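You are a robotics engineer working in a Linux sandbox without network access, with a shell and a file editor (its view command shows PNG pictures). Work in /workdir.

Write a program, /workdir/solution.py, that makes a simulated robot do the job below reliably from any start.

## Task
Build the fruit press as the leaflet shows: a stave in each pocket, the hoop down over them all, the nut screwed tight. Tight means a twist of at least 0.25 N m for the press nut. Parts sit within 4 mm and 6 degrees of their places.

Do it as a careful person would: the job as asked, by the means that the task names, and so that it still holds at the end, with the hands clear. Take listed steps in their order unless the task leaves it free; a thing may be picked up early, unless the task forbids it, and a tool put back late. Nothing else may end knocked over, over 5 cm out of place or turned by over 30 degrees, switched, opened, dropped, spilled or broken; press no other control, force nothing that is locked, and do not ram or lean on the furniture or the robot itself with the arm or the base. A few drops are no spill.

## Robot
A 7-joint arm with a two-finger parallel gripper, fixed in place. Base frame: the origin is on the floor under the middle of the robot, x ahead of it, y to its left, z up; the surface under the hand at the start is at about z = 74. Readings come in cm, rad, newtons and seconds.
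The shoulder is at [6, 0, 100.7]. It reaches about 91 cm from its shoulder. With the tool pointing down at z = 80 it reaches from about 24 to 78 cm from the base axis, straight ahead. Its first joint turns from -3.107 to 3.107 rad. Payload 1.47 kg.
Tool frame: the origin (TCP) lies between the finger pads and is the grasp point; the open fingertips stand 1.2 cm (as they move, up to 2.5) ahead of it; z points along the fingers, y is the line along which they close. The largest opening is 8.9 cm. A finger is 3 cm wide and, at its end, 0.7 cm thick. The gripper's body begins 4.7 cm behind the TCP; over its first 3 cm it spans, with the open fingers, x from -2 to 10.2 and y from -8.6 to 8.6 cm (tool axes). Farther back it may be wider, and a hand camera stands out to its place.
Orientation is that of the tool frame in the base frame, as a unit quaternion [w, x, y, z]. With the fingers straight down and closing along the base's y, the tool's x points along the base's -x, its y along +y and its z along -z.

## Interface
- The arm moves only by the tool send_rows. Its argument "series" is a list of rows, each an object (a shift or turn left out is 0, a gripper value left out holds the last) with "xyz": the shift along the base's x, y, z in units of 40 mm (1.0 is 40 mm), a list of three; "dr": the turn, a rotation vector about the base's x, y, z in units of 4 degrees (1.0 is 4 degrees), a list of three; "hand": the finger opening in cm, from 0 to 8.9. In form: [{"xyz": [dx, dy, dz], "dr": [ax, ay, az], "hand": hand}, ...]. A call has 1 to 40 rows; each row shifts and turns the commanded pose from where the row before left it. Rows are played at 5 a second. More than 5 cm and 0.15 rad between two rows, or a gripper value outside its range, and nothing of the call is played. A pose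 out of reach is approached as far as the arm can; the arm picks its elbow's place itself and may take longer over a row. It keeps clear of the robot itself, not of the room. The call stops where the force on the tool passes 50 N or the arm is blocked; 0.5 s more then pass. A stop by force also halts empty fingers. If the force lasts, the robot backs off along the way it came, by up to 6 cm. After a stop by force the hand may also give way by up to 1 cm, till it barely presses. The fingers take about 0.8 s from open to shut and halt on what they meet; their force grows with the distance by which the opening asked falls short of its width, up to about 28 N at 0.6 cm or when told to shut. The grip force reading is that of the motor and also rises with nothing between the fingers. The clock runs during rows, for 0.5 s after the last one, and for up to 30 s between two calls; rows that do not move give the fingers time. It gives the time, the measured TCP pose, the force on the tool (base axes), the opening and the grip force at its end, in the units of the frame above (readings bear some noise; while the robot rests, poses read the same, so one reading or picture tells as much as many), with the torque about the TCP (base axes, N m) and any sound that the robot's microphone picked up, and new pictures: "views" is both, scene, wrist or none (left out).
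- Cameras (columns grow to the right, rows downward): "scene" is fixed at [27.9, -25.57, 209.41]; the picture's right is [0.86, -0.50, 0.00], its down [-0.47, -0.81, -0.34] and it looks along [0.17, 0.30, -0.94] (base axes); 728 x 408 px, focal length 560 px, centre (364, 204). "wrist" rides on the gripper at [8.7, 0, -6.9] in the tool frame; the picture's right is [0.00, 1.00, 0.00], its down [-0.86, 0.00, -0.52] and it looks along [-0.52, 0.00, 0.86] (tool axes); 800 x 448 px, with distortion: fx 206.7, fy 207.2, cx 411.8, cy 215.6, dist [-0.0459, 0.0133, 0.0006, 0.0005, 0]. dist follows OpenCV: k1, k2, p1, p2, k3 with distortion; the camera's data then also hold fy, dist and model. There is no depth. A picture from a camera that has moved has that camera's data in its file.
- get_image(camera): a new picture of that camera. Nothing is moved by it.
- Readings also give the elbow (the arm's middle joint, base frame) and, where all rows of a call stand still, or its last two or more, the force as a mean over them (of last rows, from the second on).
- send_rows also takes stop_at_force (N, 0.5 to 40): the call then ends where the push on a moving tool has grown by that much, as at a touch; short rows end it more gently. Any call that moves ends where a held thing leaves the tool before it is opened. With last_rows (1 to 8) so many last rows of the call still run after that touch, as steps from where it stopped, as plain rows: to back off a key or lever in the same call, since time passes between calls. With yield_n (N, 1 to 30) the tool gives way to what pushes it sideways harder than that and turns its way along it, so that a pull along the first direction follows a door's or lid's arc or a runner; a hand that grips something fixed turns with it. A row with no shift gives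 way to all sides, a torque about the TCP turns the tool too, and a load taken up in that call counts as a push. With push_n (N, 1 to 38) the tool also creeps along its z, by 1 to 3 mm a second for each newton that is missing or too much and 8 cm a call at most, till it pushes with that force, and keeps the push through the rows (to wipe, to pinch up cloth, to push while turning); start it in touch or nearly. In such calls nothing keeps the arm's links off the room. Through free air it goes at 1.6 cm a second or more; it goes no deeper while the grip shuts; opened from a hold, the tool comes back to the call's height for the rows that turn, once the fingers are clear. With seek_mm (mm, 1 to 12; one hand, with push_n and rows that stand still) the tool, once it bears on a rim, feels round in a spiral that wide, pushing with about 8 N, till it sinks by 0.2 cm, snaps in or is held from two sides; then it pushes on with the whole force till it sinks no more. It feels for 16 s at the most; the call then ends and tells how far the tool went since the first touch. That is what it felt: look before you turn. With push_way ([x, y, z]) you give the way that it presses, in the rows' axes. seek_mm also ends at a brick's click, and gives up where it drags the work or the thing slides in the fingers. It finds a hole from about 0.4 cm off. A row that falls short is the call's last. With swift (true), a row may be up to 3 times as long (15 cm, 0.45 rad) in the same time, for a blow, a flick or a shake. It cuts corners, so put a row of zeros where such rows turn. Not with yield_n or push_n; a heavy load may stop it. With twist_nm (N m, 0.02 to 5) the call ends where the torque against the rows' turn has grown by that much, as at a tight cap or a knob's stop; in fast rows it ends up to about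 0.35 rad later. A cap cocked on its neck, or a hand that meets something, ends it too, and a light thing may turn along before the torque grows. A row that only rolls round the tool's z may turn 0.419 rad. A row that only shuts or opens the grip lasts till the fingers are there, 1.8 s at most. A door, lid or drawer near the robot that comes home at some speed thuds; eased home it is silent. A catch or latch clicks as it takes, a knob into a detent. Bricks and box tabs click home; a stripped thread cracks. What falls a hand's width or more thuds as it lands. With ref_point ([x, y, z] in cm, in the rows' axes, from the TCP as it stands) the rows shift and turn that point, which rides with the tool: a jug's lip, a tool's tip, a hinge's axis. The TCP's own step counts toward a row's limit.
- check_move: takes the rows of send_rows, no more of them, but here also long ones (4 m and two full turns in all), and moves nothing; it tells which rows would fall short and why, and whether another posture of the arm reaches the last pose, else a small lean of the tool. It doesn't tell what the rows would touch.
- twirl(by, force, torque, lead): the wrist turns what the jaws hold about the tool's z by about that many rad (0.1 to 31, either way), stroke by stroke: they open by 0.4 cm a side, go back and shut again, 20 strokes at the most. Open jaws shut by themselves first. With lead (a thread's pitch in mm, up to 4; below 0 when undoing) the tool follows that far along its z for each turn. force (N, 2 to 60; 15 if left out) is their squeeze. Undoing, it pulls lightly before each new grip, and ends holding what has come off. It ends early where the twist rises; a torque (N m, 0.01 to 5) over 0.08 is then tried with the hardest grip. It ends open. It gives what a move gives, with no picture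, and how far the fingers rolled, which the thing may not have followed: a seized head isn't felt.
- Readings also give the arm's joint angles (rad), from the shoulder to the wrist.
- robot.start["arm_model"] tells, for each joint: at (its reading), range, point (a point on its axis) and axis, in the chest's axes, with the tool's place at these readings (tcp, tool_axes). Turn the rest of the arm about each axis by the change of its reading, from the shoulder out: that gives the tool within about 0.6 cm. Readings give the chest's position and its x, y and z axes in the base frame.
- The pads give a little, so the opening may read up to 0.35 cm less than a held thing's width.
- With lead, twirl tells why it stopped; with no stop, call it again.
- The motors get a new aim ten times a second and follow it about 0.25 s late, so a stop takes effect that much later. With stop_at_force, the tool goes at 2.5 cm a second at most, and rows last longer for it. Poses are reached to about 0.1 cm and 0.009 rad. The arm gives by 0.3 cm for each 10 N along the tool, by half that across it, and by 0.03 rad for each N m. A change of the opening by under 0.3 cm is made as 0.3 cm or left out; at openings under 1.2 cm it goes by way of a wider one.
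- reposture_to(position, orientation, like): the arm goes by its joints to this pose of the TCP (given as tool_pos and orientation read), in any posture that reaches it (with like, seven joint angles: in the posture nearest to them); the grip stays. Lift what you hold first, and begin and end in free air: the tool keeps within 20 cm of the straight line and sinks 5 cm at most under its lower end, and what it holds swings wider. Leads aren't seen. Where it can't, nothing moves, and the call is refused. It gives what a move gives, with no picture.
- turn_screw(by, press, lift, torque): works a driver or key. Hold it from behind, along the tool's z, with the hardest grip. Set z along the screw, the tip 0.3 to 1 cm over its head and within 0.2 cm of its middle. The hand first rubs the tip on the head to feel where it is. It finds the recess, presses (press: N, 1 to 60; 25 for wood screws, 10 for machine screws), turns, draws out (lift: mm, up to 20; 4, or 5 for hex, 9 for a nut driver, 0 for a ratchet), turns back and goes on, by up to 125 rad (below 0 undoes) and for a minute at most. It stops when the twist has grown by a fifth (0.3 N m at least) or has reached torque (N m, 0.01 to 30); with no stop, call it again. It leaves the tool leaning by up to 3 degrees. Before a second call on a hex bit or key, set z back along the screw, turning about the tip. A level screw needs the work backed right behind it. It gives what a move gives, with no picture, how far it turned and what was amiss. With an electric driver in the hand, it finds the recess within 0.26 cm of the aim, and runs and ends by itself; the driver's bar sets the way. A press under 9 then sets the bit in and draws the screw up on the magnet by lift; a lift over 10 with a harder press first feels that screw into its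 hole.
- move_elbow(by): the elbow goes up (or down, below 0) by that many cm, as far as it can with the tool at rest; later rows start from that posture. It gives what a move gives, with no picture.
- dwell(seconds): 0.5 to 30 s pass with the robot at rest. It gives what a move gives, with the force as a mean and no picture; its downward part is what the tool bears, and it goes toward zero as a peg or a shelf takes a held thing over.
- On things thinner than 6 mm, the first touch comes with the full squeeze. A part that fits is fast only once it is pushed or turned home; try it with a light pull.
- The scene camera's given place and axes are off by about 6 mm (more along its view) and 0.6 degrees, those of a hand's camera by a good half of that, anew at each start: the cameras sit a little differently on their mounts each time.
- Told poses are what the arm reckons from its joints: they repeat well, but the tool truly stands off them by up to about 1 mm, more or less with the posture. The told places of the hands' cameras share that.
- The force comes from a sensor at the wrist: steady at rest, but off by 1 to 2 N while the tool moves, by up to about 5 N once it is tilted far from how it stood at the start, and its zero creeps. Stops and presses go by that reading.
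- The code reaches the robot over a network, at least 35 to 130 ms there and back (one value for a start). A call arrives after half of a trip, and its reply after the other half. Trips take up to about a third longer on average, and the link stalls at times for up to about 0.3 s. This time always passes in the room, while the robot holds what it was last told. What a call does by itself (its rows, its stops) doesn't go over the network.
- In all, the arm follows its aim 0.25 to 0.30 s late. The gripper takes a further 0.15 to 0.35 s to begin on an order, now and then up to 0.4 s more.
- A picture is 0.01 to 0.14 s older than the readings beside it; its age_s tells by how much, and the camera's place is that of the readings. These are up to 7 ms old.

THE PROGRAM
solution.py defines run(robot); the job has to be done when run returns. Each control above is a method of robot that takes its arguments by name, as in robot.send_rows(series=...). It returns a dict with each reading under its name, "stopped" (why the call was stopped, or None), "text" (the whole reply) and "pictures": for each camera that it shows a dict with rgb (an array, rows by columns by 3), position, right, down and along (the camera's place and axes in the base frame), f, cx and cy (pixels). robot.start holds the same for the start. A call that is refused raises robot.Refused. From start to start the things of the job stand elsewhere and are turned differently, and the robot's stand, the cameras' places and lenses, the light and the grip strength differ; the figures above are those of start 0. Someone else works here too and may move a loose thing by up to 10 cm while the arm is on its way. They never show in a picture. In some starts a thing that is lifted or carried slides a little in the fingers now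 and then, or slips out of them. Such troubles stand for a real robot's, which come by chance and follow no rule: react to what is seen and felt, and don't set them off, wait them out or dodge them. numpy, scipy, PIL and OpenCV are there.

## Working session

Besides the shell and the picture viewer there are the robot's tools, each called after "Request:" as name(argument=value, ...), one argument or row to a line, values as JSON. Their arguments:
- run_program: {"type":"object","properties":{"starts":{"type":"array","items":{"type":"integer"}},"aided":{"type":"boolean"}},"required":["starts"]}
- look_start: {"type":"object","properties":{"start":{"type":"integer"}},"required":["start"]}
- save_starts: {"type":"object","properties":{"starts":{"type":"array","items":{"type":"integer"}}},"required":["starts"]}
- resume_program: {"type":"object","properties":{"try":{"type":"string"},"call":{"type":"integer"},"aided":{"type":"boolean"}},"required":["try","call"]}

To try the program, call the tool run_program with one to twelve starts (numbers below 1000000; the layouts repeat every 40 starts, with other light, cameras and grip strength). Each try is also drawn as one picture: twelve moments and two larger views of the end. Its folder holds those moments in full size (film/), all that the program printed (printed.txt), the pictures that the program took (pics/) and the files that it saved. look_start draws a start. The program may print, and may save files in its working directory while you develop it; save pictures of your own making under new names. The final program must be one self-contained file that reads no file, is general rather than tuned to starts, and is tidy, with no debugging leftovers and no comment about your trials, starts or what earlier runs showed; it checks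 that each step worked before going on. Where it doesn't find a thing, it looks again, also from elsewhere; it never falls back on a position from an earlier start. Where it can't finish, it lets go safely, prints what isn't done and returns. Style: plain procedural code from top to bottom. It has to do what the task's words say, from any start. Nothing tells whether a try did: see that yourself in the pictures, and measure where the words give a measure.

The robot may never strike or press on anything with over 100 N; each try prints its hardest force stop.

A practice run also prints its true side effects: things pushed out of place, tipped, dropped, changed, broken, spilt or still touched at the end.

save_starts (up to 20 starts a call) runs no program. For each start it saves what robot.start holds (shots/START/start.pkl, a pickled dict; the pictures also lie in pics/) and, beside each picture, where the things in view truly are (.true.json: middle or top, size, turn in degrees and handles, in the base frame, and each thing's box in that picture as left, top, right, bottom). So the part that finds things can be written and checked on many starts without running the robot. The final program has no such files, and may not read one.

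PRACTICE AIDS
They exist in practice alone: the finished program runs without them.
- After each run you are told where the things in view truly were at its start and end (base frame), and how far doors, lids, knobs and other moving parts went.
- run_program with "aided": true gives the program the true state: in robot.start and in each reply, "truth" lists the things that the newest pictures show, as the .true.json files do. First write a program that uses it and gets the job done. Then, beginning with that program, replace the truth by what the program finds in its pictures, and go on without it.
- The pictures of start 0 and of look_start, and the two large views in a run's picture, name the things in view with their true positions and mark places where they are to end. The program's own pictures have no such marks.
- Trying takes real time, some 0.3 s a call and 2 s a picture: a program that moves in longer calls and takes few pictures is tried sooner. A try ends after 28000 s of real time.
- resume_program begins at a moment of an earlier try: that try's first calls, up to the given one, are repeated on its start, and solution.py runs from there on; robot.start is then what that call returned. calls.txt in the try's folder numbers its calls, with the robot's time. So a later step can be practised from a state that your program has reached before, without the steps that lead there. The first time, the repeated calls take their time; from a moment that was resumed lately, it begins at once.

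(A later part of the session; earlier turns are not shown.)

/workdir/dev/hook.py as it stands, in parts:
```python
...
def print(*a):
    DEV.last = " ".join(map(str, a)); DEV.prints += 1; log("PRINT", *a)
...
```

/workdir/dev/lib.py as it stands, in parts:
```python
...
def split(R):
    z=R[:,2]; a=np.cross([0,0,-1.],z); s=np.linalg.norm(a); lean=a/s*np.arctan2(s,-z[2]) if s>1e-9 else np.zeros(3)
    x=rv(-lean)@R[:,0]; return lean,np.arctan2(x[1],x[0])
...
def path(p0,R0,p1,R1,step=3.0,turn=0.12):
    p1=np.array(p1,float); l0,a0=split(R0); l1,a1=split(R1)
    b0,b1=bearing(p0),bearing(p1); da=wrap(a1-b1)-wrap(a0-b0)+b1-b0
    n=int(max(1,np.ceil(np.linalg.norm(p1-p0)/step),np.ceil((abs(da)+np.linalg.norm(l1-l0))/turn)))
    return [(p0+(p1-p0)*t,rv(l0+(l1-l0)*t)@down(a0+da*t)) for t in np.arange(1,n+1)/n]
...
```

View /workdir/runs/041_start379/film.png

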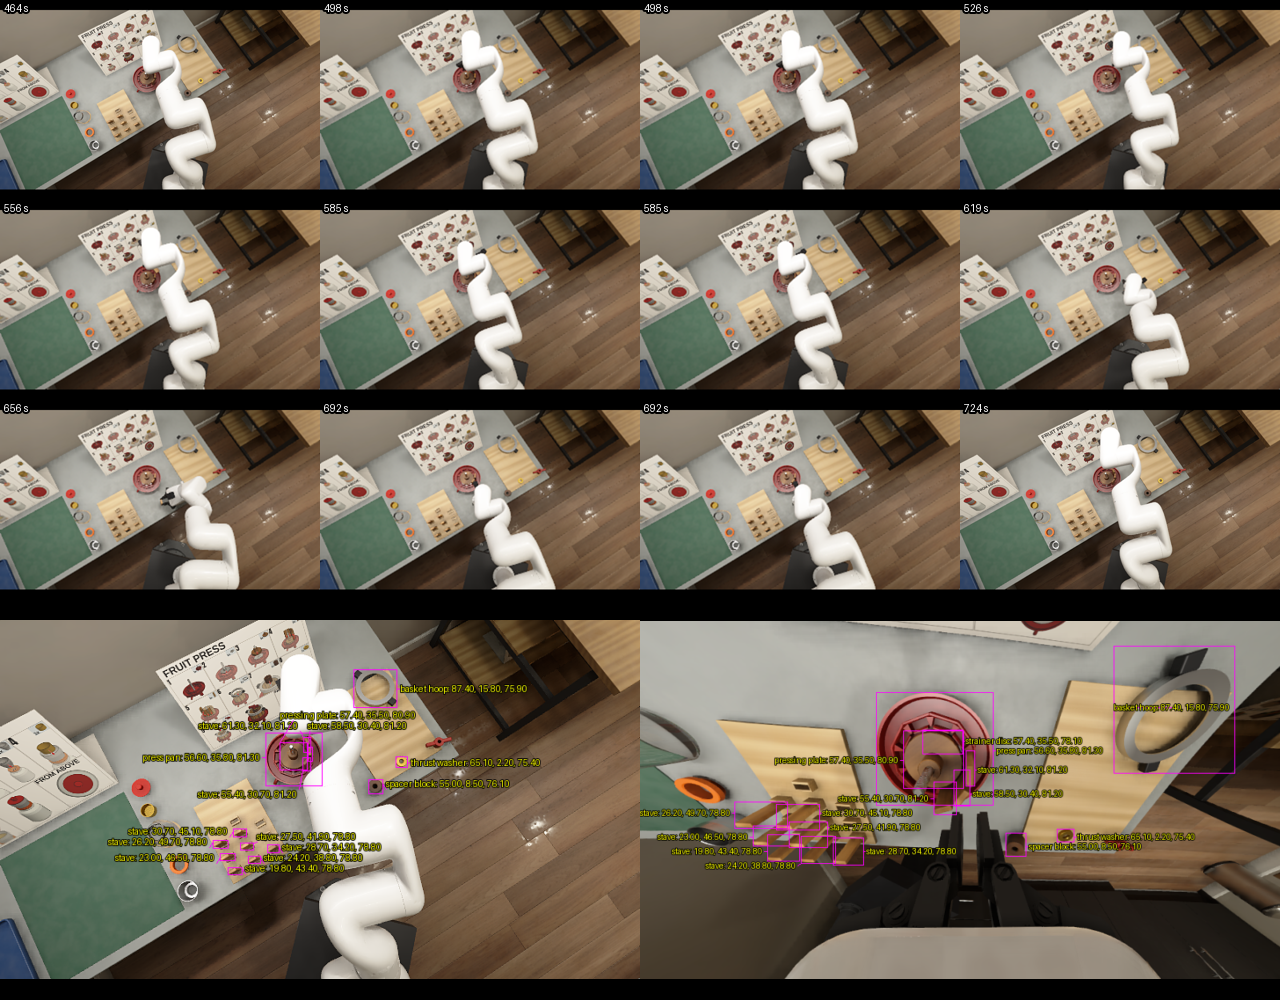

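```bash
cd /workdir; cat src/[a-z]_*.py > solution.py; cp solution.py /tmp/sol.py; cp solution.py /tmp/final_D.py; python3 /tmp/lint.py; awk 'length>120' solution.py; tail -75 solution.py
```

```text
unused ['run']
dups []
go unused set() undefined {'hand', 'step'} shadows set()
travel unused set() undefined {'hand'} shadows set()
1863 Counter({120: 2})
33 []
                frame, grip, goal, to_seat = choice
                place, misses = inverse(things["pan"].pose) @ goal, 0 if to_seat else 2
                take(name, frame, grip)
                if not to_seat:
                    set_down(goal)
                    continue
            put(place)
            return
        except Trouble as trouble:
            print(f"{name}: {trouble}")
            last_seen, sure, misses = arm.tool[:3, 3], False, misses + 1
            withdraw()
            if stuck > 3:
                break
    raise Trouble(f"the {name} is not in its place")


def fill_pocket(seat):
    """Put the loose stave that is nearest to the pan into a pocket; if that fails, the next one."""
    names = [name for name in STAVES if name not in press()]
    names.sort(key=lambda name: apart(things[name].pose, things["pan"].pose) if name in things else 0)
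    for name in names[:3]:
        with suppress(Trouble):
            return install(name, STAVE, seat, put_stave)
    raise Trouble("a pocket is still without its stave")


def fit_staves():
    """Fill the ten pockets, then feel that each stave still stands in its own."""
    seats = [turn @ pose((5.2, 0, 3.4)) for turn in spins(10)]
    for seat in seats:
        fill_pocket(seat)
    check_pan()
    if not pan_is_handy():
        fetch_pan()
    for seat in seats:
        name = min(STAVES, key=lambda name: apart(things[name].pose, things["pan"].pose @ seat))
        if not felt_in_place(name, STAVE, seat):
            print(f"{name}: it has left its pocket")
            fill_pocket(seat)


def fit_nut():
    """Start the nut on the spindle and screw it tight."""
    for _ in range(3):
        pan = things["pan"].pose
        seat = spin(bearing(pan[:3, 3]) + 1.5 - azimuth(pan[:3, 0])) @ pose((0, 0, NUT_SEAT - TABLE))
        install("nut", NUT, seat, start_nut)
        if screw_down():
            return
        print("nut: it has come off the spindle")
    raise Trouble("the nut does not stay on the spindle")


def run(robot):
    """Build the press in the leaflet's order."""
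    try:
        wake(robot)
        prepare()
        install("strainer", STRAINER, pose((0, 0, 3.4)), put_on_spindle)
        install("plate", PLATE, pose((0, 0, 4.8)), put_on_spindle)
        fit_staves()
        install("hoop", HOOP, pose((0, 0, 9.4)), put_hoop)
        install("spacer", SPACER, pose((0, 0, 9.0)), put_on_spindle)
        install("washer", WASHER, pose((0, 0, 12.2)), put_on_spindle)
        fit_nut()
        print("The press is built.")
    except Exception as trouble:
        order = ["strainer", "plate", *STAVES, "hoop", "spacer", "washer", "nut"]
        left = [name for name in order if name not in press()]
        print(f"Not done: {trouble}. Still to be fitted: {', '.join(left)}.")
        with suppress(Trouble):
            if arm.held:
                put_aside()
    withdraw()
```

Request:
run_program(
  starts=[722,764,809,852,893,934,976,1018,1060,1101,1143,1185],
)

```text
start 722: the program ran to its end; ended at 1420 s after 623 calls; force stops 0; side effects: none; picture: runs/042_start722/film.png
truly, at the start (base frame, cm): press pan middle [49.1, 12.7, 81.3], turned 31.0 degrees; stave middle [28.1, 32.4, 78.8], turned 46.0 degrees; stave middle [31.3, 35.7, 78.8], turned 46.0 degrees; stave middle [34.4, 38.9, 78.8], turned 46.0 degrees; stave middle [32.7, 28.0, 78.8], turned 46.0 degrees; stave middle [35.9, 31.2, 78.8], turned 46.0 degrees; stave middle [39.0, 34.4, 78.8], turned 46.0 degrees; stave middle [37.3, 23.5, 78.8], turned 46.0 degrees; stave middle [40.4, 26.7, 78.8], turned 46.0 degrees; stave middle [43.6, 29.9, 78.8], turned 46.0 degrees; stave middle [42.2, 37.6, 78.8], turned 46.0 degrees; basket hoop middle [87.4, -0.9, 75.9], turned 145.0 degrees; strainer disc middle [73.9, 9.5, 75.7], turned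 10.0 degrees; pressing plate middle [77.4, -11.5, 77.1], turned -46.0 degrees; spacer block middle [57.6, -11.4, 76.2], turned -21.0 degrees; thrust washer middle [65.2, -12.8, 75.4], turned -46.0 degrees
truly, at the end (base frame, cm): press pan middle [49.1, 12.8, 81.3], turned 32.0 degrees; stave middle [49.9, 8.4, 81.2], turned -77.0 degrees; stave middle [52.6, 10.1, 81.2], turned -41.0 degrees; stave middle [44.7, 16.8, 81.2], turned -41.0 degrees; stave middle [43.5, 13.9, 81.2], turned -5.0 degrees; stave middle [44.2, 10.7, 81.2], turned -148.0 degrees; stave middle [50.7, 18.3, 81.2], turned 68.0 degrees; stave middle [47.4, 18.5, 81.2], turned 104.0 degrees; stave middle [46.7, 8.7, 81.2], turned -112.0 degrees; basket hoop middle [48.6, 13.4, 84.3], turned -149.0 degrees; pressing plate middle [48.7, 13.5, 80.9], turned -15.0 degrees; spacer block middle [48.6, 13.4, 84.6], turned -5.0 degrees; thrust washer middle [48.7, 13.5, 86.6], turned -24.0 degrees; press nut middle [48.7, 13.5, 88.2], turned -97.0 degrees; stave board middle [40.1, 35.5, 75.3], turned -44.0 degrees; press parts board middle [76.1, -5.0, 74.5], turned -46.0 degrees
The press is built.

start 764: the program ran to its end; ended at 1312 s after 596 calls; force stops 0; side effects: none; picture: runs/042_start764/film.png
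truly, at the start (base frame, cm): press pan middle [48.6, 24.1, 81.3], turned 154.0 degrees; stave middle [17.2, 39.0, 78.8], turned 48.0 degrees; stave middle [20.1, 42.4, 78.8], turned 48.0 degrees; stave middle [23.1, 45.8, 78.8], turned 48.0 degrees; stave middle [22.0, 34.8, 78.8], turned 48.0 degrees; stave middle [24.9, 38.2, 78.8], turned 48.0 degrees; stave middle [27.9, 41.5, 78.8], turned 48.0 degrees; stave middle [26.7, 30.5, 78.8], turned 48.0 degrees; stave middle [29.7, 33.9, 78.8], turned 48.0 degrees; stave middle [32.7, 37.3, 78.8], turned 48.0 degrees; stave middle [30.9, 44.9, 78.8], turned 48.0 degrees; basket hoop middle [80.7, 6.8, 75.9], turned -20.0 degrees; strainer disc middle [59.1, 7.1, 75.7], turned 123.0 degrees; pressing plate middle [67.8, -2.6, 77.1], turned -50.0 degrees; spacer block middle [51.1, 2.2, 76.6], turned -50.0 degrees; thrust washer middle [56.0, -1.7, 75.4], turned -30.0 degrees
truly, at the end (base frame, cm): press pan middle [51.2, 29.7, 81.3], turned 155.0 degrees; stave middle [48.3, 33.5, 81.2], turned -61.0 degrees; stave middle [55.5, 26.8, 81.2], turned -25.0 degrees; stave middle [53.4, 24.4, 81.2], turned -61.0 degrees; stave middle [47.3, 25.1, 81.2], turned -133.0 degrees; stave middle [45.7, 28.0, 81.2], turned 11.0 degrees; stave middle [46.1, 31.1, 81.2], turned -25.0 degrees; stave middle [50.2, 23.8, 81.2], turned -97.0 degrees; basket hoop middle [50.9, 28.9, 84.3], turned -26.0 degrees; pressing plate middle [50.8, 29.0, 80.9], turned -12.0 degrees; spacer block middle [50.8, 29.0, 84.6], turned -12.0 degrees; thrust washer middle [50.9, 29.0, 86.6], turned 4.0 degrees; press nut middle [50.8, 28.9, 88.2], turned 95.0 degrees; press leaflet middle [68.6, 49.7, 87.3], turned -54.0 degrees; stave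 board middle [28.9, 42.7, 75.3], turned -42.0 degrees; press parts board middle [66.9, 4.0, 74.5], turned -50.0 degrees
The press is built.

start 809: the program ran to its end; ended at 1289 s after 583 calls; force stops 0; side effects: none; picture: runs/042_start809/film.png
truly, at the start (base frame, cm): press pan middle [54.6, 30.3, 81.3], turned -133.0 degrees; stave middle [21.9, 49.5, 78.8], turned 35.0 degrees; stave middle [25.6, 52.1, 78.8], turned 35.0 degrees; stave middle [29.3, 54.7, 78.8], turned 35.0 degrees; stave middle [25.6, 44.3, 78.8], turned 35.0 degrees; stave middle [29.3, 46.9, 78.8], turned 35.0 degrees; stave middle [33.0, 49.5, 78.8], turned 35.0 degrees; stave middle [29.3, 39.0, 78.8], turned 35.0 degrees; stave middle [33.0, 41.6, 78.8], turned 35.0 degrees; stave middle [36.7, 44.2, 78.8], turned 35.0 degrees; stave middle [36.7, 52.0, 78.8], turned 35.0 degrees; basket hoop middle [81.2, 18.1, 75.9], turned -46.0 degrees; strainer disc middle [68.9, 12.5, 75.7], turned -46.0 degrees; pressing plate middle [77.4, 3.8, 77.1], turned -46.0 degrees; spacer block middle [58.2, 11.4, 76.2], turned 67.0 degrees; thrust washer middle [87.7, 6.5, 75.4], turned 137.0 degrees
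truly, at the end (base frame, cm): press pan middle [54.6, 30.3, 81.3], turned -133.0 degrees; stave middle [50.1, 28.7, 81.2], turned 12.0 degrees; stave middle [50.5, 31.9, 81.2], turned -25.0 degrees; stave middle [52.7, 34.2, 81.2], turned -61.0 degrees; stave middle [55.8, 34.9, 81.2], turned -97.0 degrees; stave middle [57.7, 25.4, 81.2], turned -61.0 degrees; stave middle [54.6, 24.7, 81.2], turned -97.0 degrees; stave middle [51.7, 26.1, 81.2], turned -133.0 degrees; stave middle [59.8, 27.7, 81.2], turned -25.0 degrees; basket hoop middle [54.9, 30.1, 84.3], turned 61.0 degrees; pressing plate middle [55.2, 29.7, 80.9], turned -13.0 degrees; spacer block middle [55.2, 29.7, 84.6], turned -169.0 degrees; thrust washer middle [55.2, 29.8, 86.6], turned 169.0 degrees; press nut middle [55.2, 29.8, 88.2], turned 99.0 degrees; press leaflet middle [78.2, 55.4, 87.3], turned -43.0 degrees; press parts board middle [76.1, 10.3, 74.5], turned -46.0 degrees
The press is built.

start 852: the program ran to its end; ended at 1289 s after 582 calls; force stops 0; side effects: none; picture: runs/042_start852/film.png
truly, at the start (base frame, cm): press pan middle [48.8, 18.1, 81.3], turned -14.0 degrees; stave middle [16.5, 34.9, 78.8], turned 46.0 degrees; stave middle [19.6, 38.2, 78.8], turned 46.0 degrees; stave middle [22.7, 41.4, 78.8], turned 46.0 degrees; stave middle [21.1, 30.5, 78.8], turned 46.0 degrees; stave middle [24.2, 33.8, 78.8], turned 46.0 degrees; stave middle [27.3, 37.0, 78.8], turned 46.0 degrees; stave middle [25.7, 26.1, 78.8], turned 46.0 degrees; stave middle [28.8, 29.3, 78.8], turned 46.0 degrees; stave middle [31.9, 32.6, 78.8], turned 46.0 degrees; stave middle [30.4, 40.3, 78.8], turned 46.0 degrees; basket hoop middle [85.4, 5.0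, 75.9], turned 159.0 degrees; strainer disc middle [65.7, 3.3, 75.7], turned -132.0 degrees; pressing plate middle [73.1, -9.8, 77.1], turned -47.0 degrees; spacer block middle [54.2, -1.0, 76.1], turned -167.0 degrees; thrust washer middle [72.4, 13.0, 75.4], turned 146.0 degrees
truly, at the end (base frame, cm): press pan middle [48.8, 18.1, 81.3], turned -14.0 degrees; stave middle [52.3, 14.9, 81.2], turned -50.0 degrees; stave middle [49.3, 13.7, 81.2], turned -86.0 degrees; stave middle [46.2, 14.5, 81.2], turned -122.0 degrees; stave middle [44.1, 17.0, 81.2], turned 21.0 degrees; stave middle [44.0, 20.2, 81.2], turned -14.0 degrees; stave middle [48.7, 24.1, 81.2], turned -87.0 degrees; stave middle [53.8, 20.9, 81.2], turned 22.0 degrees; stave middle [54.0, 17.6, 81.2], turned -15.0 degrees; stave middle [45.7, 22.9, 81.2], turned -50.0 degrees; basket hoop middle [49.0, 18.9, 84.3], turned 165.0 degrees; pressing plate middle [49.0, 18.9, 80.9], turned -2.0 degrees; spacer block middle [48.9, 18.9, 84.6], turned 162.0 degrees; thrust washer middle [49.0, 18.9, 86.6], turned 163.0 degrees; press nut middle [49.0, 18.9, 88.2], turned -94.0 degrees; press leaflet middle [67.5, 45.5, 87.3], turned -55.0 degrees
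The press is built.

start 893: the program ran to its end; ended at 1309 s after 573 calls; force stops 0; side effects: none; picture: runs/042_start893/film.png
truly, at the start (base frame, cm): press pan middle [54.6, 30.6, 81.3], turned 62.0 degrees; stave middle [20.6, 44.1, 78.8], turned 36.0 degrees; stave middle [24.3, 46.7, 78.8], turned 36.0 degrees; stave middle [27.9, 49.4, 78.8], turned 36.0 degrees; stave middle [24.3, 38.9, 78.8], turned 36.0 degrees; stave middle [28.0, 41.5, 78.8], turned 36.0 degrees; stave middle [31.6, 44.2, 78.8], turned 36.0 degrees; stave middle [28.0, 33.7, 78.8], turned 36.0 degrees; stave middle [31.7, 36.3, 78.8], turned 36.0 degrees; stave middle [35.4, 39.0, 78.8], turned 36.0 degrees; stave middle [35.3, 46.8, 78.8], turned 36.0 degrees; basket hoop middle [81.4, 14.4, 75.9], turned 45.0 degrees; strainer disc middle [65.1, 8.7, 75.7], turned -45.0 degrees; pressing plate middle [75.0, -3.8, 77.1], turned -35.0 degrees; spacer block middle [54.1, 7.6, 76.1], turned -90.0 degrees; thrust washer middle [58.8, -1.6, 75.4], turned 75.0 degrees
truly, at the end (base frame, cm): press pan middle [54.6, 30.6, 81.3], turned 62.0 degrees; stave middle [58.6, 33.3, 81.2], turned 26.0 degrees; stave middle [59.1, 30.1, 81.2], turned -10.0 degrees; stave middle [57.6, 27.3, 81.2], turned -46.0 degrees; stave middle [54.7, 25.8, 81.2], turned -82.0 degrees; stave middle [51.5, 26.4, 81.2], turned -118.0 degrees; stave middle [48.8, 32.0, 81.2], turned -10.0 degrees; stave middle [49.3, 28.8, 81.2], turned 26.0 degrees; stave middle [53.3, 36.2, 81.2], turned -82.0 degrees; stave middle [50.3, 34.8, 81.2], turned -46.0 degrees; basket hoop middle [53.9, 31.0, 84.3], turned 62.0 degrees; pressing plate middle [53.9, 31.0, 80.9], turned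 -4.0 degrees; spacer block middle [54.0, 31.0, 84.6], turned -147.0 degrees; thrust washer middle [53.9, 31.0, 86.6], turned 106.0 degrees; press nut middle [53.9, 31.0, 88.2], turned 98.0 degrees; press leaflet middle [70.0, 52.2, 87.3], turned -41.0 degrees
The press is built.

start 934: the program ran to its end; ended at 1312 s after 585 calls; force stops 0; side effects: none; picture: runs/042_start934/film.png
truly, at the start (base frame, cm): press pan middle [49.6, -26.0, 81.3], turned 78.0 degrees; stave middle [33.1, 8.4, 78.8], turned -1.0 degrees; stave middle [37.6, 8.3, 78.8], turned -1.0 degrees; stave middle [42.1, 8.2, 78.8], turned -1.0 degrees; stave middle [33.0, 2.0, 78.8], turned -1.0 degrees; stave middle [37.5, 1.9, 78.8], turned -1.0 degrees; stave middle [42.0, 1.8, 78.8], turned -1.0 degrees; stave middle [32.9, -4.4, 78.8], turned -1.0 degrees; stave middle [37.4, -4.5, 78.8], turned -1.0 degrees; stave middle [41.9, -4.6, 78.8], turned -1.0 degrees; stave middle [46.5, 1.7, 78.8], turned -1.0 degrees; basket hoop middle [54.7, -50.2, 75.9], turned -87.0 degrees; strainer disc middle [41.9, -46.2, 75.7], turned -87.0 degrees; pressing plate middle [41.3, -64.5, 77.1], turned 162.0 degrees; spacer block middle [31.6, -39.9, 76.2], turned -84.0 degrees; thrust washer middle [31.7, -46.9, 75.4], turned -100.0 degrees
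truly, at the end (base frame, cm): press pan middle [49.6, -26.0, 81.3], turned 77.0 degrees; stave middle [52.7, -22.4, 81.2], turned -139.0 degrees; stave middle [53.2, -28.4, 81.2], turned 149.0 degrees; stave middle [47.7, -30.9, 81.2], turned -102.0 degrees; stave middle [44.9, -29.3, 81.2], turned -139.0 degrees; stave middle [44.3, -23.1, 81.2], turned -31.0 degrees; stave middle [46.7, -21.0, 81.2], turned 114.0 degrees; stave middle [49.9, -20.8, 81.2], turned 78.0 degrees; stave middle [43.6, -26.3, 81.2], turned -175.0 degrees; basket hoop middle [48.8, -25.8, 84.3], turned -102.0 degrees; pressing plate middle [48.8, -25.7, 80.9], turned -163.0 degrees; spacer block middle [48.8, -25.8, 84.6], turned 53.0 degrees; thrust washer middle [48.8, -25.7, 86.6], turned -70.0 degrees; press nut middle [48.8, -25.8, 88.2], turned 13.0 degrees; press leaflet middle [76.7, -23.8, 87.3], turned -96.0 degrees; press parts board middle [45.8, -52.6, 74.5], turned -87.0 degrees
The press is built.

start 976: the program ran to its end; ended at 1286 s after 591 calls; force stops 0; side effects: none; picture: runs/042_start976/film.png
truly, at the start (base frame, cm): press pan middle [53.9, 21.2, 81.3], turned 104.0 degrees; stave middle [18.8, 35.2, 78.8], turned 35.0 degrees; stave middle [22.5, 37.8, 78.8], turned 35.0 degrees; stave middle [26.2, 40.4, 78.8], turned 35.0 degrees; stave middle [22.4, 30.0, 78.8], turned 35.0 degrees; stave middle [26.1, 32.6, 78.8], turned 35.0 degrees; stave middle [29.8, 35.1, 78.8], turned 35.0 degrees; stave middle [26.1, 24.7, 78.8], turned 35.0 degrees; stave middle [29.8, 27.3, 78.8], turned 35.0 degrees; stave middle [33.5, 29.9, 78.8], turned 35.0 degrees; stave middle [33.5, 37.7, 78.8], turned 35.0 degrees; basket hoop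 middle [77.0, 5.7, 75.9], turned -42.0 degrees; strainer disc middle [65.2, -0.6, 75.7], turned -42.0 degrees; pressing plate middle [74.3, -8.8, 77.1], turned -42.0 degrees; spacer block middle [55.7, -3.7, 76.6], turned 75.0 degrees; thrust washer middle [60.8, -10.2, 75.4], turned 54.0 degrees
truly, at the end (base frame, cm): press pan middle [53.9, 21.2, 81.3], turned 104.0 degrees; stave middle [57.5, 23.8, 81.2], turned -148.0 degrees; stave middle [58.3, 20.6, 81.2], turned -4.0 degrees; stave middle [57.1, 17.7, 81.2], turned -40.0 degrees; stave middle [54.3, 16.0, 81.2], turned -76.0 degrees; stave middle [48.7, 18.2, 81.2], turned -148.0 degrees; stave middle [51.2, 16.1, 81.2], turned -112.0 degrees; stave middle [49.1, 24.3, 81.2], turned -40.0 degrees; stave middle [51.8, 26.0, 81.2], turned -76.0 degrees; stave middle [47.9, 21.3, 81.2], turned -4.0 degrees; basket hoop middle [53.1, 20.9, 84.3], turned -76.0 degrees; pressing plate middle [53.1, 20.9, 80.9], turned -16.0 degrees; spacer block middle [53.0, 21.0, 84.6], turned 104.0 degrees; thrust washer middle [53.1, 21.0, 86.6], turned 102.0 degrees; press nut middle [53.1, 21.0, 88.2], turned 90.0 degrees; press leaflet middle [64.7, 47.3, 87.3], turned -48.0 degrees
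The press is built.

start 1018: the program ran to its end; ended at 1299 s after 589 calls; force stops 0; side effects: none; picture: runs/042_start1018/film.png
truly, at the start (base frame, cm): press pan middle [58.2, 28.2, 81.3], turned 166.0 degrees; stave middle [25.5, 45.3, 78.8], turned 35.0 degrees; stave middle [29.1, 47.9, 78.8], turned 35.0 degrees; stave middle [32.8, 50.5, 78.8], turned 35.0 degrees; stave middle [29.2, 40.1, 78.8], turned 35.0 degrees; stave middle [32.8, 42.7, 78.8], turned 35.0 degrees; stave middle [36.5, 45.3, 78.8], turned 35.0 degrees; stave middle [32.9, 34.9, 78.8], turned 35.0 degrees; stave middle [36.6, 37.5, 78.8], turned 35.0 degrees; stave middle [40.2, 40.1, 78.8], turned 35.0 degrees; stave middle [40.2, 47.9, 78.8], turned 35.0 degrees; basket hoop middle [92.5, 8.8, 75.9], turned 146.0 degrees; strainer disc middle [72.8, 12.9, 75.7], turned -76.0 degrees; pressing plate middle [84.1, -3.5, 77.1], turned -151.0 degrees; spacer block middle [67.2, 4.4, 76.6], turned 124.0 degrees; thrust washer middle [67.9, -4.2, 75.4], turned -46.0 degrees
truly, at the end (base frame, cm): press pan middle [58.2, 28.2, 81.3], turned 166.0 degrees; stave middle [54.7, 31.4, 81.2], turned -50.0 degrees; stave middle [63.0, 26.1, 81.2], turned -14.0 degrees; stave middle [61.4, 23.4, 81.2], turned -50.0 degrees; stave middle [55.2, 23.0, 81.2], turned -122.0 degrees; stave middle [53.2, 25.5, 81.2], turned 22.0 degrees; stave middle [53.0, 28.7, 81.2], turned -15.0 degrees; stave middle [58.4, 22.2, 81.2], turned -87.0 degrees; basket hoop middle [58.0, 27.4, 84.3], turned 166.0 degrees; pressing plate middle [58.0, 27.5, 80.9], turned -121.0 degrees; spacer block middle [58.0, 27.4, 84.6], turned 156.0 degrees; thrust washer middle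 [58.0, 27.5, 86.6], turned -15.0 degrees; press nut middle [58.0, 27.4, 88.2], turned -88.0 degrees; press leaflet middle [74.0, 56.5, 87.3], turned -49.0 degrees; stave board middle [37.7, 46.2, 75.3], turned -55.0 degrees; press parts board middle [78.8, 3.5, 74.5], turned -46.0 degrees
The press is built.

start 1060: the program ran to its end; ended at 1298 s after 583 calls; force stops 0; side effects: none; picture: runs/042_start1060/film.png
truly, at the start (base frame, cm): press pan middle [52.4, 34.2, 81.3], turned 10.0 degrees; stave middle [18.2, 54.1, 78.8], turned 40.0 degrees; stave middle [21.7, 57.0, 78.8], turned 40.0 degrees; stave middle [25.1, 59.9, 78.8], turned 40.0 degrees; stave middle [22.3, 49.2, 78.8], turned 40.0 degrees; stave middle [25.8, 52.1, 78.8], turned 40.0 degrees; stave middle [29.2, 55.0, 78.8], turned 40.0 degrees; stave middle [26.5, 44.3, 78.8], turned 40.0 degrees; stave middle [29.9, 47.2, 78.8], turned 40.0 degrees; stave middle [33.4, 50.1, 78.8], turned 40.0 degrees; stave middle [32.7, 57.9, 78.8], turned 40.0 degrees; basket hoop middle [77.5, 22.8, 75.9], turned -45.0 degrees; strainer disc middle [65.4, 17.1, 75.7], turned -45.0 degrees; pressing plate middle [74.0, 8.5, 77.1], turned -45.0 degrees; spacer block middle [57.1, 11.8, 76.6], turned -45.0 degrees; thrust washer middle [60.6, 7.3, 75.4], turned 173.0 degrees
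truly, at the end (base frame, cm): press pan middle [52.4, 34.2, 81.3], turned 10.0 degrees; stave middle [56.9, 32.8, 81.2], turned -26.0 degrees; stave middle [54.7, 30.4, 81.2], turned -62.0 degrees; stave middle [51.5, 29.9, 81.2], turned -98.0 degrees; stave middle [48.6, 31.3, 81.2], turned -134.0 degrees; stave middle [47.1, 34.1, 81.2], turned 10.0 degrees; stave middle [47.6, 37.3, 81.2], turned -26.0 degrees; stave middle [53.0, 40.1, 81.2], turned -98.0 degrees; stave middle [55.8, 38.7, 81.2], turned -134.0 degrees; stave middle [57.3, 35.9, 81.2], turned 10.0 degrees; stave middle [49.8, 39.6, 81.2], turned -62.0 degrees; basket hoop middle [52.3, 35.0, 84.3], turned 11.0 degrees; pressing plate middle [52.2, 35.0, 80.9], turned -5.0 degrees; spacer block middle [52.2, 35.0, 84.6], turned -19.0 degrees; thrust washer middle [52.2, 35.0, 86.6], turned -161.0 degrees; press nut middle [52.2, 35.0, 88.2], turned 100.0 degrees
The press is built.

start 1101: the program ran to its end; ended at 1309 s after 578 calls; force stops 0; side effects: none; picture: runs/042_start1101/film.png
truly, at the start (base frame, cm): press pan middle [40.5, -18.8, 81.3], turned 146.0 degrees; stave middle [34.3, 15.4, 78.8], turned -6.0 degrees; stave middle [38.7, 14.9, 78.8], turned -6.0 degrees; stave middle [43.2, 14.5, 78.8], turned -6.0 degrees; stave middle [33.6, 9.0, 78.8], turned -6.0 degrees; stave middle [38.1, 8.6, 78.8], turned -6.0 degrees; stave middle [42.6, 8.1, 78.8], turned -6.0 degrees; stave middle [33.0, 2.7, 78.8], turned -6.0 degrees; stave middle [37.4, 2.2, 78.8], turned -6.0 degrees; stave middle [41.9, 1.8, 78.8], turned -6.0 degrees; stave middle [47.0, 7.7, 78.8], turned -6.0 degrees; basket hoop middle [55.2, -45.3, 75.9], turned -90.0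 degrees; strainer disc middle [42.5, -40.8, 75.7], turned -90.0 degrees; pressing plate middle [40.8, -56.6, 77.1], turned 29.0 degrees; spacer block middle [34.3, -40.2, 76.6], turned 33.0 degrees; thrust washer middle [29.0, -46.9, 75.1], turned 69.0 degrees
truly, at the end (base frame, cm): press pan middle [40.5, -18.8, 81.3], turned 146.0 degrees; stave middle [38.3, -14.6, 81.2], turned -69.0 degrees; stave middle [41.5, -14.5, 81.2], turned -105.0 degrees; stave middle [44.1, -16.2, 81.2], turned -142.0 degrees; stave middle [38.6, -24.4, 81.2], turned -106.0 degrees; stave middle [36.0, -22.6, 81.2], turned -142.0 degrees; stave middle [34.9, -19.7, 81.2], turned -178.0 degrees; stave middle [35.7, -16.6, 81.2], turned -34.0 degrees; stave middle [41.9, -24.3, 81.2], turned -70.0 degrees; basket hoop middle [40.0, -19.5, 84.3], turned -33.0 degrees; pressing plate middle [40.0, -19.4, 80.9], turned 54.0 degrees; spacer block middle [40.0, -19.4, 84.6], turned 60.0 degrees; thrust washer middle [40.0, -19.4, 86.6], turned 67.0 degrees; press nut middle [40.1, -19.4, 88.2], turned -151.0 degrees; stave board middle [44.0, 8.0, 75.3], turned -96.0 degrees; press leaflet middle [72.8, -8.4, 87.3], turned -94.0 degrees
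The press is built.

start 1143: the program ran to its end; ended at 1481 s after 686 calls; force stops 0; side effects: none; picture: runs/042_start1143/film.png
truly, at the start (base frame, cm): press pan middle [47.2, 24.3, 81.3], turned -25.0 degrees; stave middle [20.6, 42.2, 78.8], turned 54.0 degrees; stave middle [23.3, 45.9, 78.8], turned 54.0 degrees; stave middle [25.9, 49.6, 78.8], turned 54.0 degrees; stave middle [25.9, 38.5, 78.8], turned 54.0 degrees; stave middle [28.5, 42.2, 78.8], turned 54.0 degrees; stave middle [31.1, 45.8, 78.8], turned 54.0 degrees; stave middle [31.1, 34.8, 78.8], turned 54.0 degrees; stave middle [33.7, 38.4, 78.8], turned 54.0 degrees; stave middle [36.3, 42.1, 78.8], turned 54.0 degrees; stave middle [33.7, 49.5, 78.8], turned 54.0 degrees; basket hoop middle [81.2, 12.5, 75.9], turned 43.0 degrees; strainer disc middle [61.3, 11.9, 75.7], turned -104.0 degrees; pressing plate middle [72.7, -0.5, 77.1], turned -45.0 degrees; spacer block middle [53.6, 4.8, 76.6], turned -104.0 degrees; thrust washer middle [60.6, -2.0, 75.4], turned -45.0 degrees
truly, at the end (base frame, cm): press pan middle [47.2, 24.4, 81.3], turned -25.0 degrees; stave middle [44.0, 21.2, 81.2], turned -133.0 degrees; stave middle [46.9, 19.9, 81.2], turned -97.0 degrees; stave middle [50.1, 20.6, 81.2], turned -59.0 degrees; stave middle [42.8, 27.3, 81.2], turned -25.0 degrees; stave middle [52.2, 23.0, 81.2], turned 155.0 degrees; stave middle [42.5, 24.1, 81.2], turned 11.0 degrees; basket hoop middle [47.3, 25.0, 84.3], turned 155.0 degrees; pressing plate middle [47.5, 25.1, 80.9], turned -10.0 degrees; spacer block middle [47.6, 25.0, 84.6], turned -70.0 degrees; thrust washer middle [47.5, 25.0, 86.6], turned -10.0 degrees; press nut middle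 [47.6, 25.1, 88.2], turned -84.0 degrees; stave board middle [32.0, 47.0, 75.3], turned -36.0 degrees; press parts board middle [71.2, 6.1, 74.5], turned -45.0 degrees; press leaflet middle [74.5, 50.8, 87.3], turned -33.0 degrees
nut: it does not go in
nut: it has swung round in the fingers
The press is built.

start 1185: the program ran to its end; ended at 1336 s after 606 calls; force stops 0; side effects: none; picture: runs/042_start1185/film.png
truly, at the start (base frame, cm): press pan middle [51.0, 11.3, 81.3], turned 118.0 degrees; stave middle [25.2, 34.0, 78.8], turned 51.0 degrees; stave middle [28.0, 37.5, 78.8], turned 51.0 degrees; stave middle [30.8, 41.0, 78.8], turned 51.0 degrees; stave middle [30.2, 30.0, 78.8], turned 51.0 degrees; stave middle [33.0, 33.5, 78.8], turned 51.0 degrees; stave middle [35.8, 37.0, 78.8], turned 51.0 degrees; stave middle [35.2, 26.0, 78.8], turned 51.0 degrees; stave middle [38.0, 29.5, 78.8], turned 51.0 degrees; stave middle [40.8, 33.0, 78.8], turned 51.0 degrees; stave middle [38.6, 40.6, 78.8], turned 51.0 degrees; basket hoop middle [88.5, 2.4, 75.9], turned -31.0 degrees; strainer disc middle [69.9, -1.0, 75.7], turned -45.0 degrees; pressing plate middle [78.5, -9.7, 77.1], turned -45.0 degrees; spacer block middle [55.8, -4.6, 76.1], turned 62.0 degrees; thrust washer middle [66.3, -11.0, 75.4], turned -45.0 degrees
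truly, at the end (base frame, cm): press pan middle [51.0, 11.3, 81.3], turned 118.0 degrees; stave middle [55.5, 11.8, 81.2], turned 10.0 degrees; stave middle [54.0, 14.6, 81.2], turned -135.0 degrees; stave middle [51.1, 16.1, 81.2], turned -98.0 degrees; stave middle [46.7, 7.2, 81.2], turned 46.0 degrees; stave middle [49.6, 5.8, 81.2], turned 82.0 degrees; stave middle [52.7, 6.3, 81.2], turned 118.0 degrees; stave middle [47.9, 15.6, 81.2], turned 118.0 degrees; stave middle [45.7, 13.3, 81.2], turned 154.0 degrees; stave middle [45.2, 10.1, 81.2], turned -170.0 degrees; stave middle [55.0, 8.6, 81.2], turned 154.0 degrees; basket hoop middle [50.4, 11.0, 84.3], turned -62.0 degrees; pressing plate middle [50.3, 11.0, 80.9], turned -32.0 degrees; spacer block middle [50.3, 11.0, 84.6], turned -167.0 degrees; thrust washer middle [50.4, 11.0, 86.6], turned -20.0 degrees; press nut middle [50.3, 10.9, 88.2], turned -102.0 degrees
The press is built.
```

```bash
cd /workdir; cat /tmp/ring.py; cat /tmp/lp.py; ls runs/042_start809/pics | tail -50 | tr '\n' ' '
```

```text
import cv2,glob,os,json,sys,numpy as np
run=sys.argv[1]; ims=[]
for s in sys.argv[2:]:
    fs=sorted(glob.glob(f'/workdir/runs/{run}_start{s}/pics/*wrist.png'),key=lambda f:int(os.path.basename(f).split('_')[0]))
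    J=[json.load(open(f[:-3]+'json')) for f in fs]
    tcp=lambda j:np.array(j['position'])+10.46*np.array(j['along'])+3.89*np.array(j['down'])*-1
    pan=np.array(J[-1]['position'])+np.array(J[-1]['along'])*11
    # the last stave: last picture with upright fingers, camera 94..96 high, near the pan
    k=max(i for i,j in enumerate(J) if 94<j['position'][2]<96 and abs(j['along'][2]+.86)<.02 and np.hypot(*(np.array(j['position'])+np.array(j['along'])*11-pan)[:2])<12)
    k=next(i for i in range(k+1,len(J)) if np.hypot(*(np.array(J[i]['position'])+np.array(J[i]['along'])*11-pan)[:2])<11)
    im=cv2.imread(fs[k])[20:320,240:580]; im=cv2.resize(im,(400,353),interpolation=cv2.INTER_CUBIC); cv2.putText(im,s,(5,25),0,0.9,(0,255,255),2); ims.append(im)
ims+=[ims[0]*0]*(-len(ims)%4)
cv2.imwrite('/tmp/m.png',np.vstack([np.hstack(ims[i:i+4]) for i in range(0,len(ims),4)]))
import sys,json,glob,os,re
run,a,b=sys.argv[1],int(sys.argv[2]),int(sys.argv[3])
calls={int(l.split()[0]):l.split()[1] for l in open(f'runs/{run}/calls.txt')}
for f in sorted(glob.glob(f'runs/{run}/pics/*wrist.json'),key=lambda f:int(os.path.basename(f).split('_')[0])):
    n=int(os.path.basename(f).split('_')[0])
    if a<=n<=b:
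        j=json.load(open(f)); print(n,calls.get(n),[round(x) for x in j['position']],end=' | ')
435_wrist.json 435_wrist.png 441_wrist.json 441_wrist.png 452_wrist.json 452_wrist.png 455_wrist.json 455_wrist.png 458_wrist.json 458_wrist.png 466_wrist.json 466_wrist.png 470_wrist.json 470_wrist.png 480_wrist.json 480_wrist.png 485_wrist.json 485_wrist.png 488_wrist.json 488_wrist.png 497_wrist.json 497_wrist.png 500_wrist.json 500_wrist.png 504_wrist.json 504_wrist.png 514_wrist.json 514_wrist.png 525_wrist.json 525_wrist.png 535_wrist.json 535_wrist.png 546_wrist.json 546_wrist.png 556_wrist.json 556_wrist.png 566_wrist.json 566_wrist.png 577_wrist.json 577_wrist.png 586_wrist.json 586_wrist.png 597_wrist.json 597_wrist.png 607_wrist.json 607_wrist.png 614_wrist.json 614_wrist.png 630_wrist.json 630_wrist.png 
```

View /workdir/runs/042_start809/film.png

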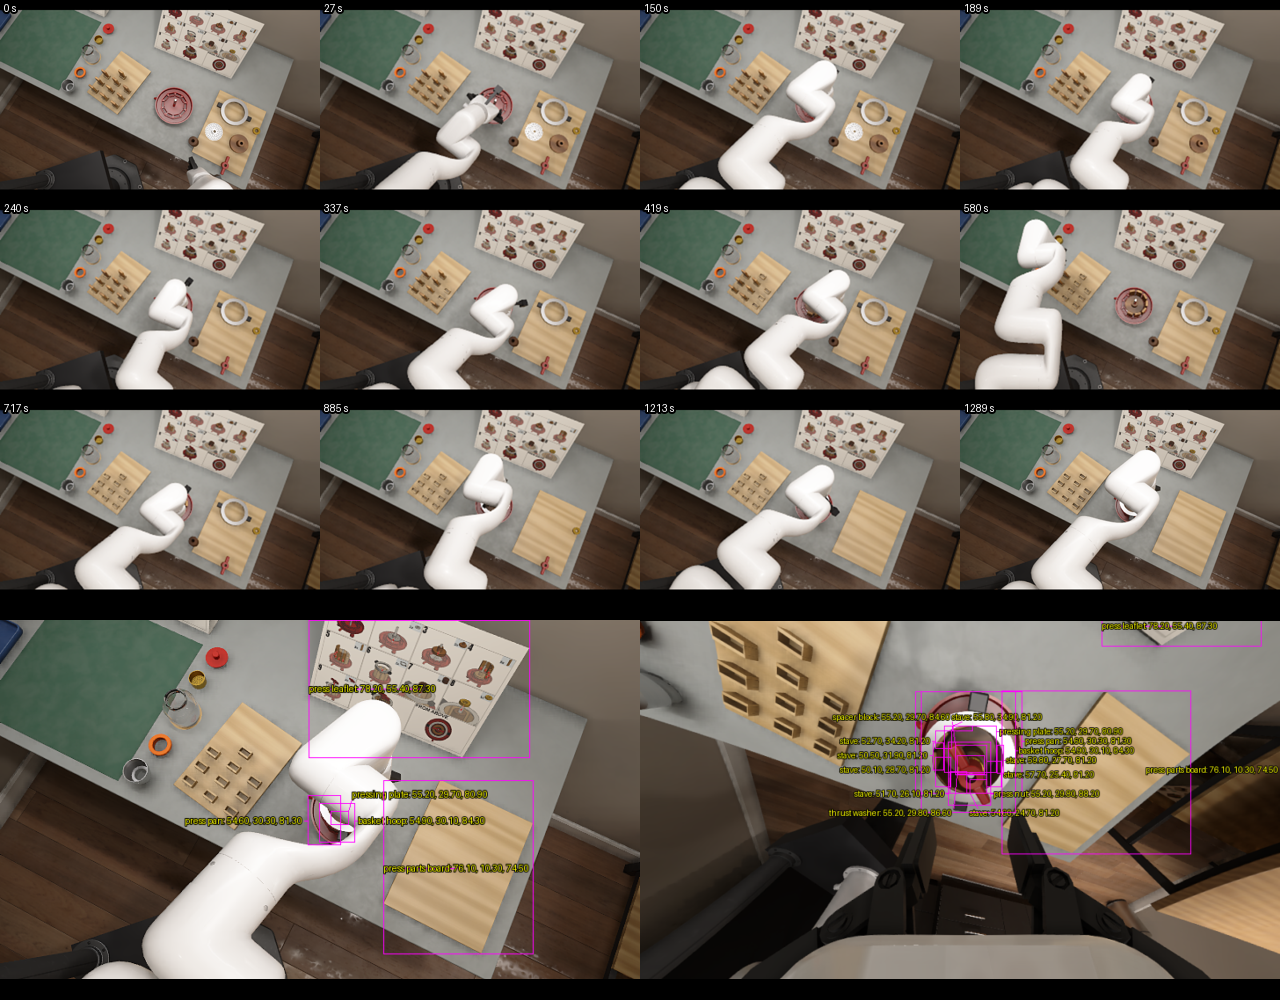

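```bash
cd /workdir; cat /tmp/mont.py; python3 /tmp/lp.py 042_start809 400 640; echo; python3 - <<'EOF'
import cv2,numpy as np
ns=[416,419,423,435,441,452,455,458,466,470,480,485]
import glob,os
fs=sorted(glob.glob('/workdir/runs/042_start809/pics/*wrist.png'),key=lambda f:int(os.path.basename(f).split('_')[0]))
fs=[f for f in fs if 400<=int(os.path.basename(f).split('_')[0])<=500]
print([os.path.basename(f) for f in fs])
EOF
```

```text
import sys,cv2,numpy as np
run=sys.argv[1]; ims=[]
for n in sys.argv[2:]:
    im=cv2.imread(f'/workdir/runs/{run}/pics/{int(n):03d}_wrist.png'); cv2.putText(im,n,(5,25),0,0.9,(0,255,255),2); ims.append(im)
if len(ims)%2: ims.append(ims[0]*0)
cv2.imwrite('/tmp/m.png',np.vstack([np.hstack(ims[i:i+2]) for i in range(0,len(ims),2)]))
400 876.5 [82, 18, 97] | 404 886.1 [82, 11, 94] | 411 905.0 [63, 33, 102] | 418 918.6 [62, 33, 101] | 423 930.7 [57, 11, 95] | 425 932.6 [66, 13, 93] | 428 938.2 [64, 16, 92] | 435 952.0 [50, 38, 99] | 441 965.1 [50, 38, 96] | 452 985.6 [78, 10, 91] | 455 990.2 [87, 7, 94] | 458 998.0 [86, 7, 94] | 466 1015.5 [57, 31, 103] | 470 1024.0 [57, 31, 101] | 480 1048.3 [66, -2, 95] | 485 1062.3 [75, -3, 93] | 488 1070.5 [74, 4, 92] | 497 1092.7 [51, 38, 99] | 500 1095.9 [51, 38, 98] | 504 1108.6 [59, 22, 100] | 514 1132.5 [59, 22, 100] | 525 1157.7 [59, 22, 100] | 535 1182.4 [59, 22, 100] | 546 1211.1 [59, 22, 101] | 556 1235.0 [59, 22, 100] | 566 1258.9 [59, 22, 101] | 577 1281.1 [59, 22, 100] | 586 None [59, 22, 100] | 597 None [59, 22, 100] | 607 None [59, 22, 100] | 614 None [59, 22, 100] | 630 None [58, 38, 101] | 
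['400_wrist.png', '404_wrist.png', '411_wrist.png', '418_wrist.png', '423_wrist.png', '425_wrist.png', '428_wrist.png', '435_wrist.png', '441_wrist.png', '452_wrist.png', '455_wrist.png', '458_wrist.png', '466_wrist.png', '470_wrist.png', '480_wrist.png', '485_wrist.png', '488_wrist.png', '497_wrist.png', '500_wrist.png']
```

```bash
cd /workdir; python3 /tmp/mont.py 042_start809 404 411 418 435 441 466 497 614; sed -n 352,400p runs/042_start809/calls.txt | paste - - - -
```

```text
352 784.6 s send_rows	353 787.3 s send_rows	354 788.6 s send_rows	355 789.8 s send_rows
356 795.0 s send_rows	357 795.1 s get_image	358 796.7 s move_elbow	359 800.2 s send_rows
360 800.3 s get_image	361 801.8 s move_elbow	362 802.9 s send_rows	363 806.2 s send_rows
364 806.2 s get_image	365 807.8 s send_rows	366 810.6 s send_rows	367 811.9 s send_rows
368 813.4 s send_rows	369 814.8 s send_rows	370 820.1 s send_rows	371 820.2 s get_image
372 821.7 s send_rows	373 823.7 s send_rows	374 827.0 s send_rows	375 828.4 s send_rows
376 829.5 s send_rows	377 831.7 s send_rows	378 831.8 s get_image	379 833.5 s move_elbow
380 834.5 s send_rows	381 839.2 s send_rows	382 839.3 s get_image	383 842.6 s send_rows
384 842.7 s get_image	385 844.1 s send_rows	386 846.5 s send_rows	387 846.6 s get_image
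388 848.2 s send_rows	389 851.2 s send_rows	390 852.5 s send_rows	391 854.5 s send_rows
392 856.0 s send_rows	393 862.2 s send_rows	394 862.3 s get_image	395 869.0 s send_rows
396 870.2 s send_rows	397 871.5 s send_rows	398 872.8 s send_rows	399 876.4 s send_rows
400 876.5 s get_image			
```

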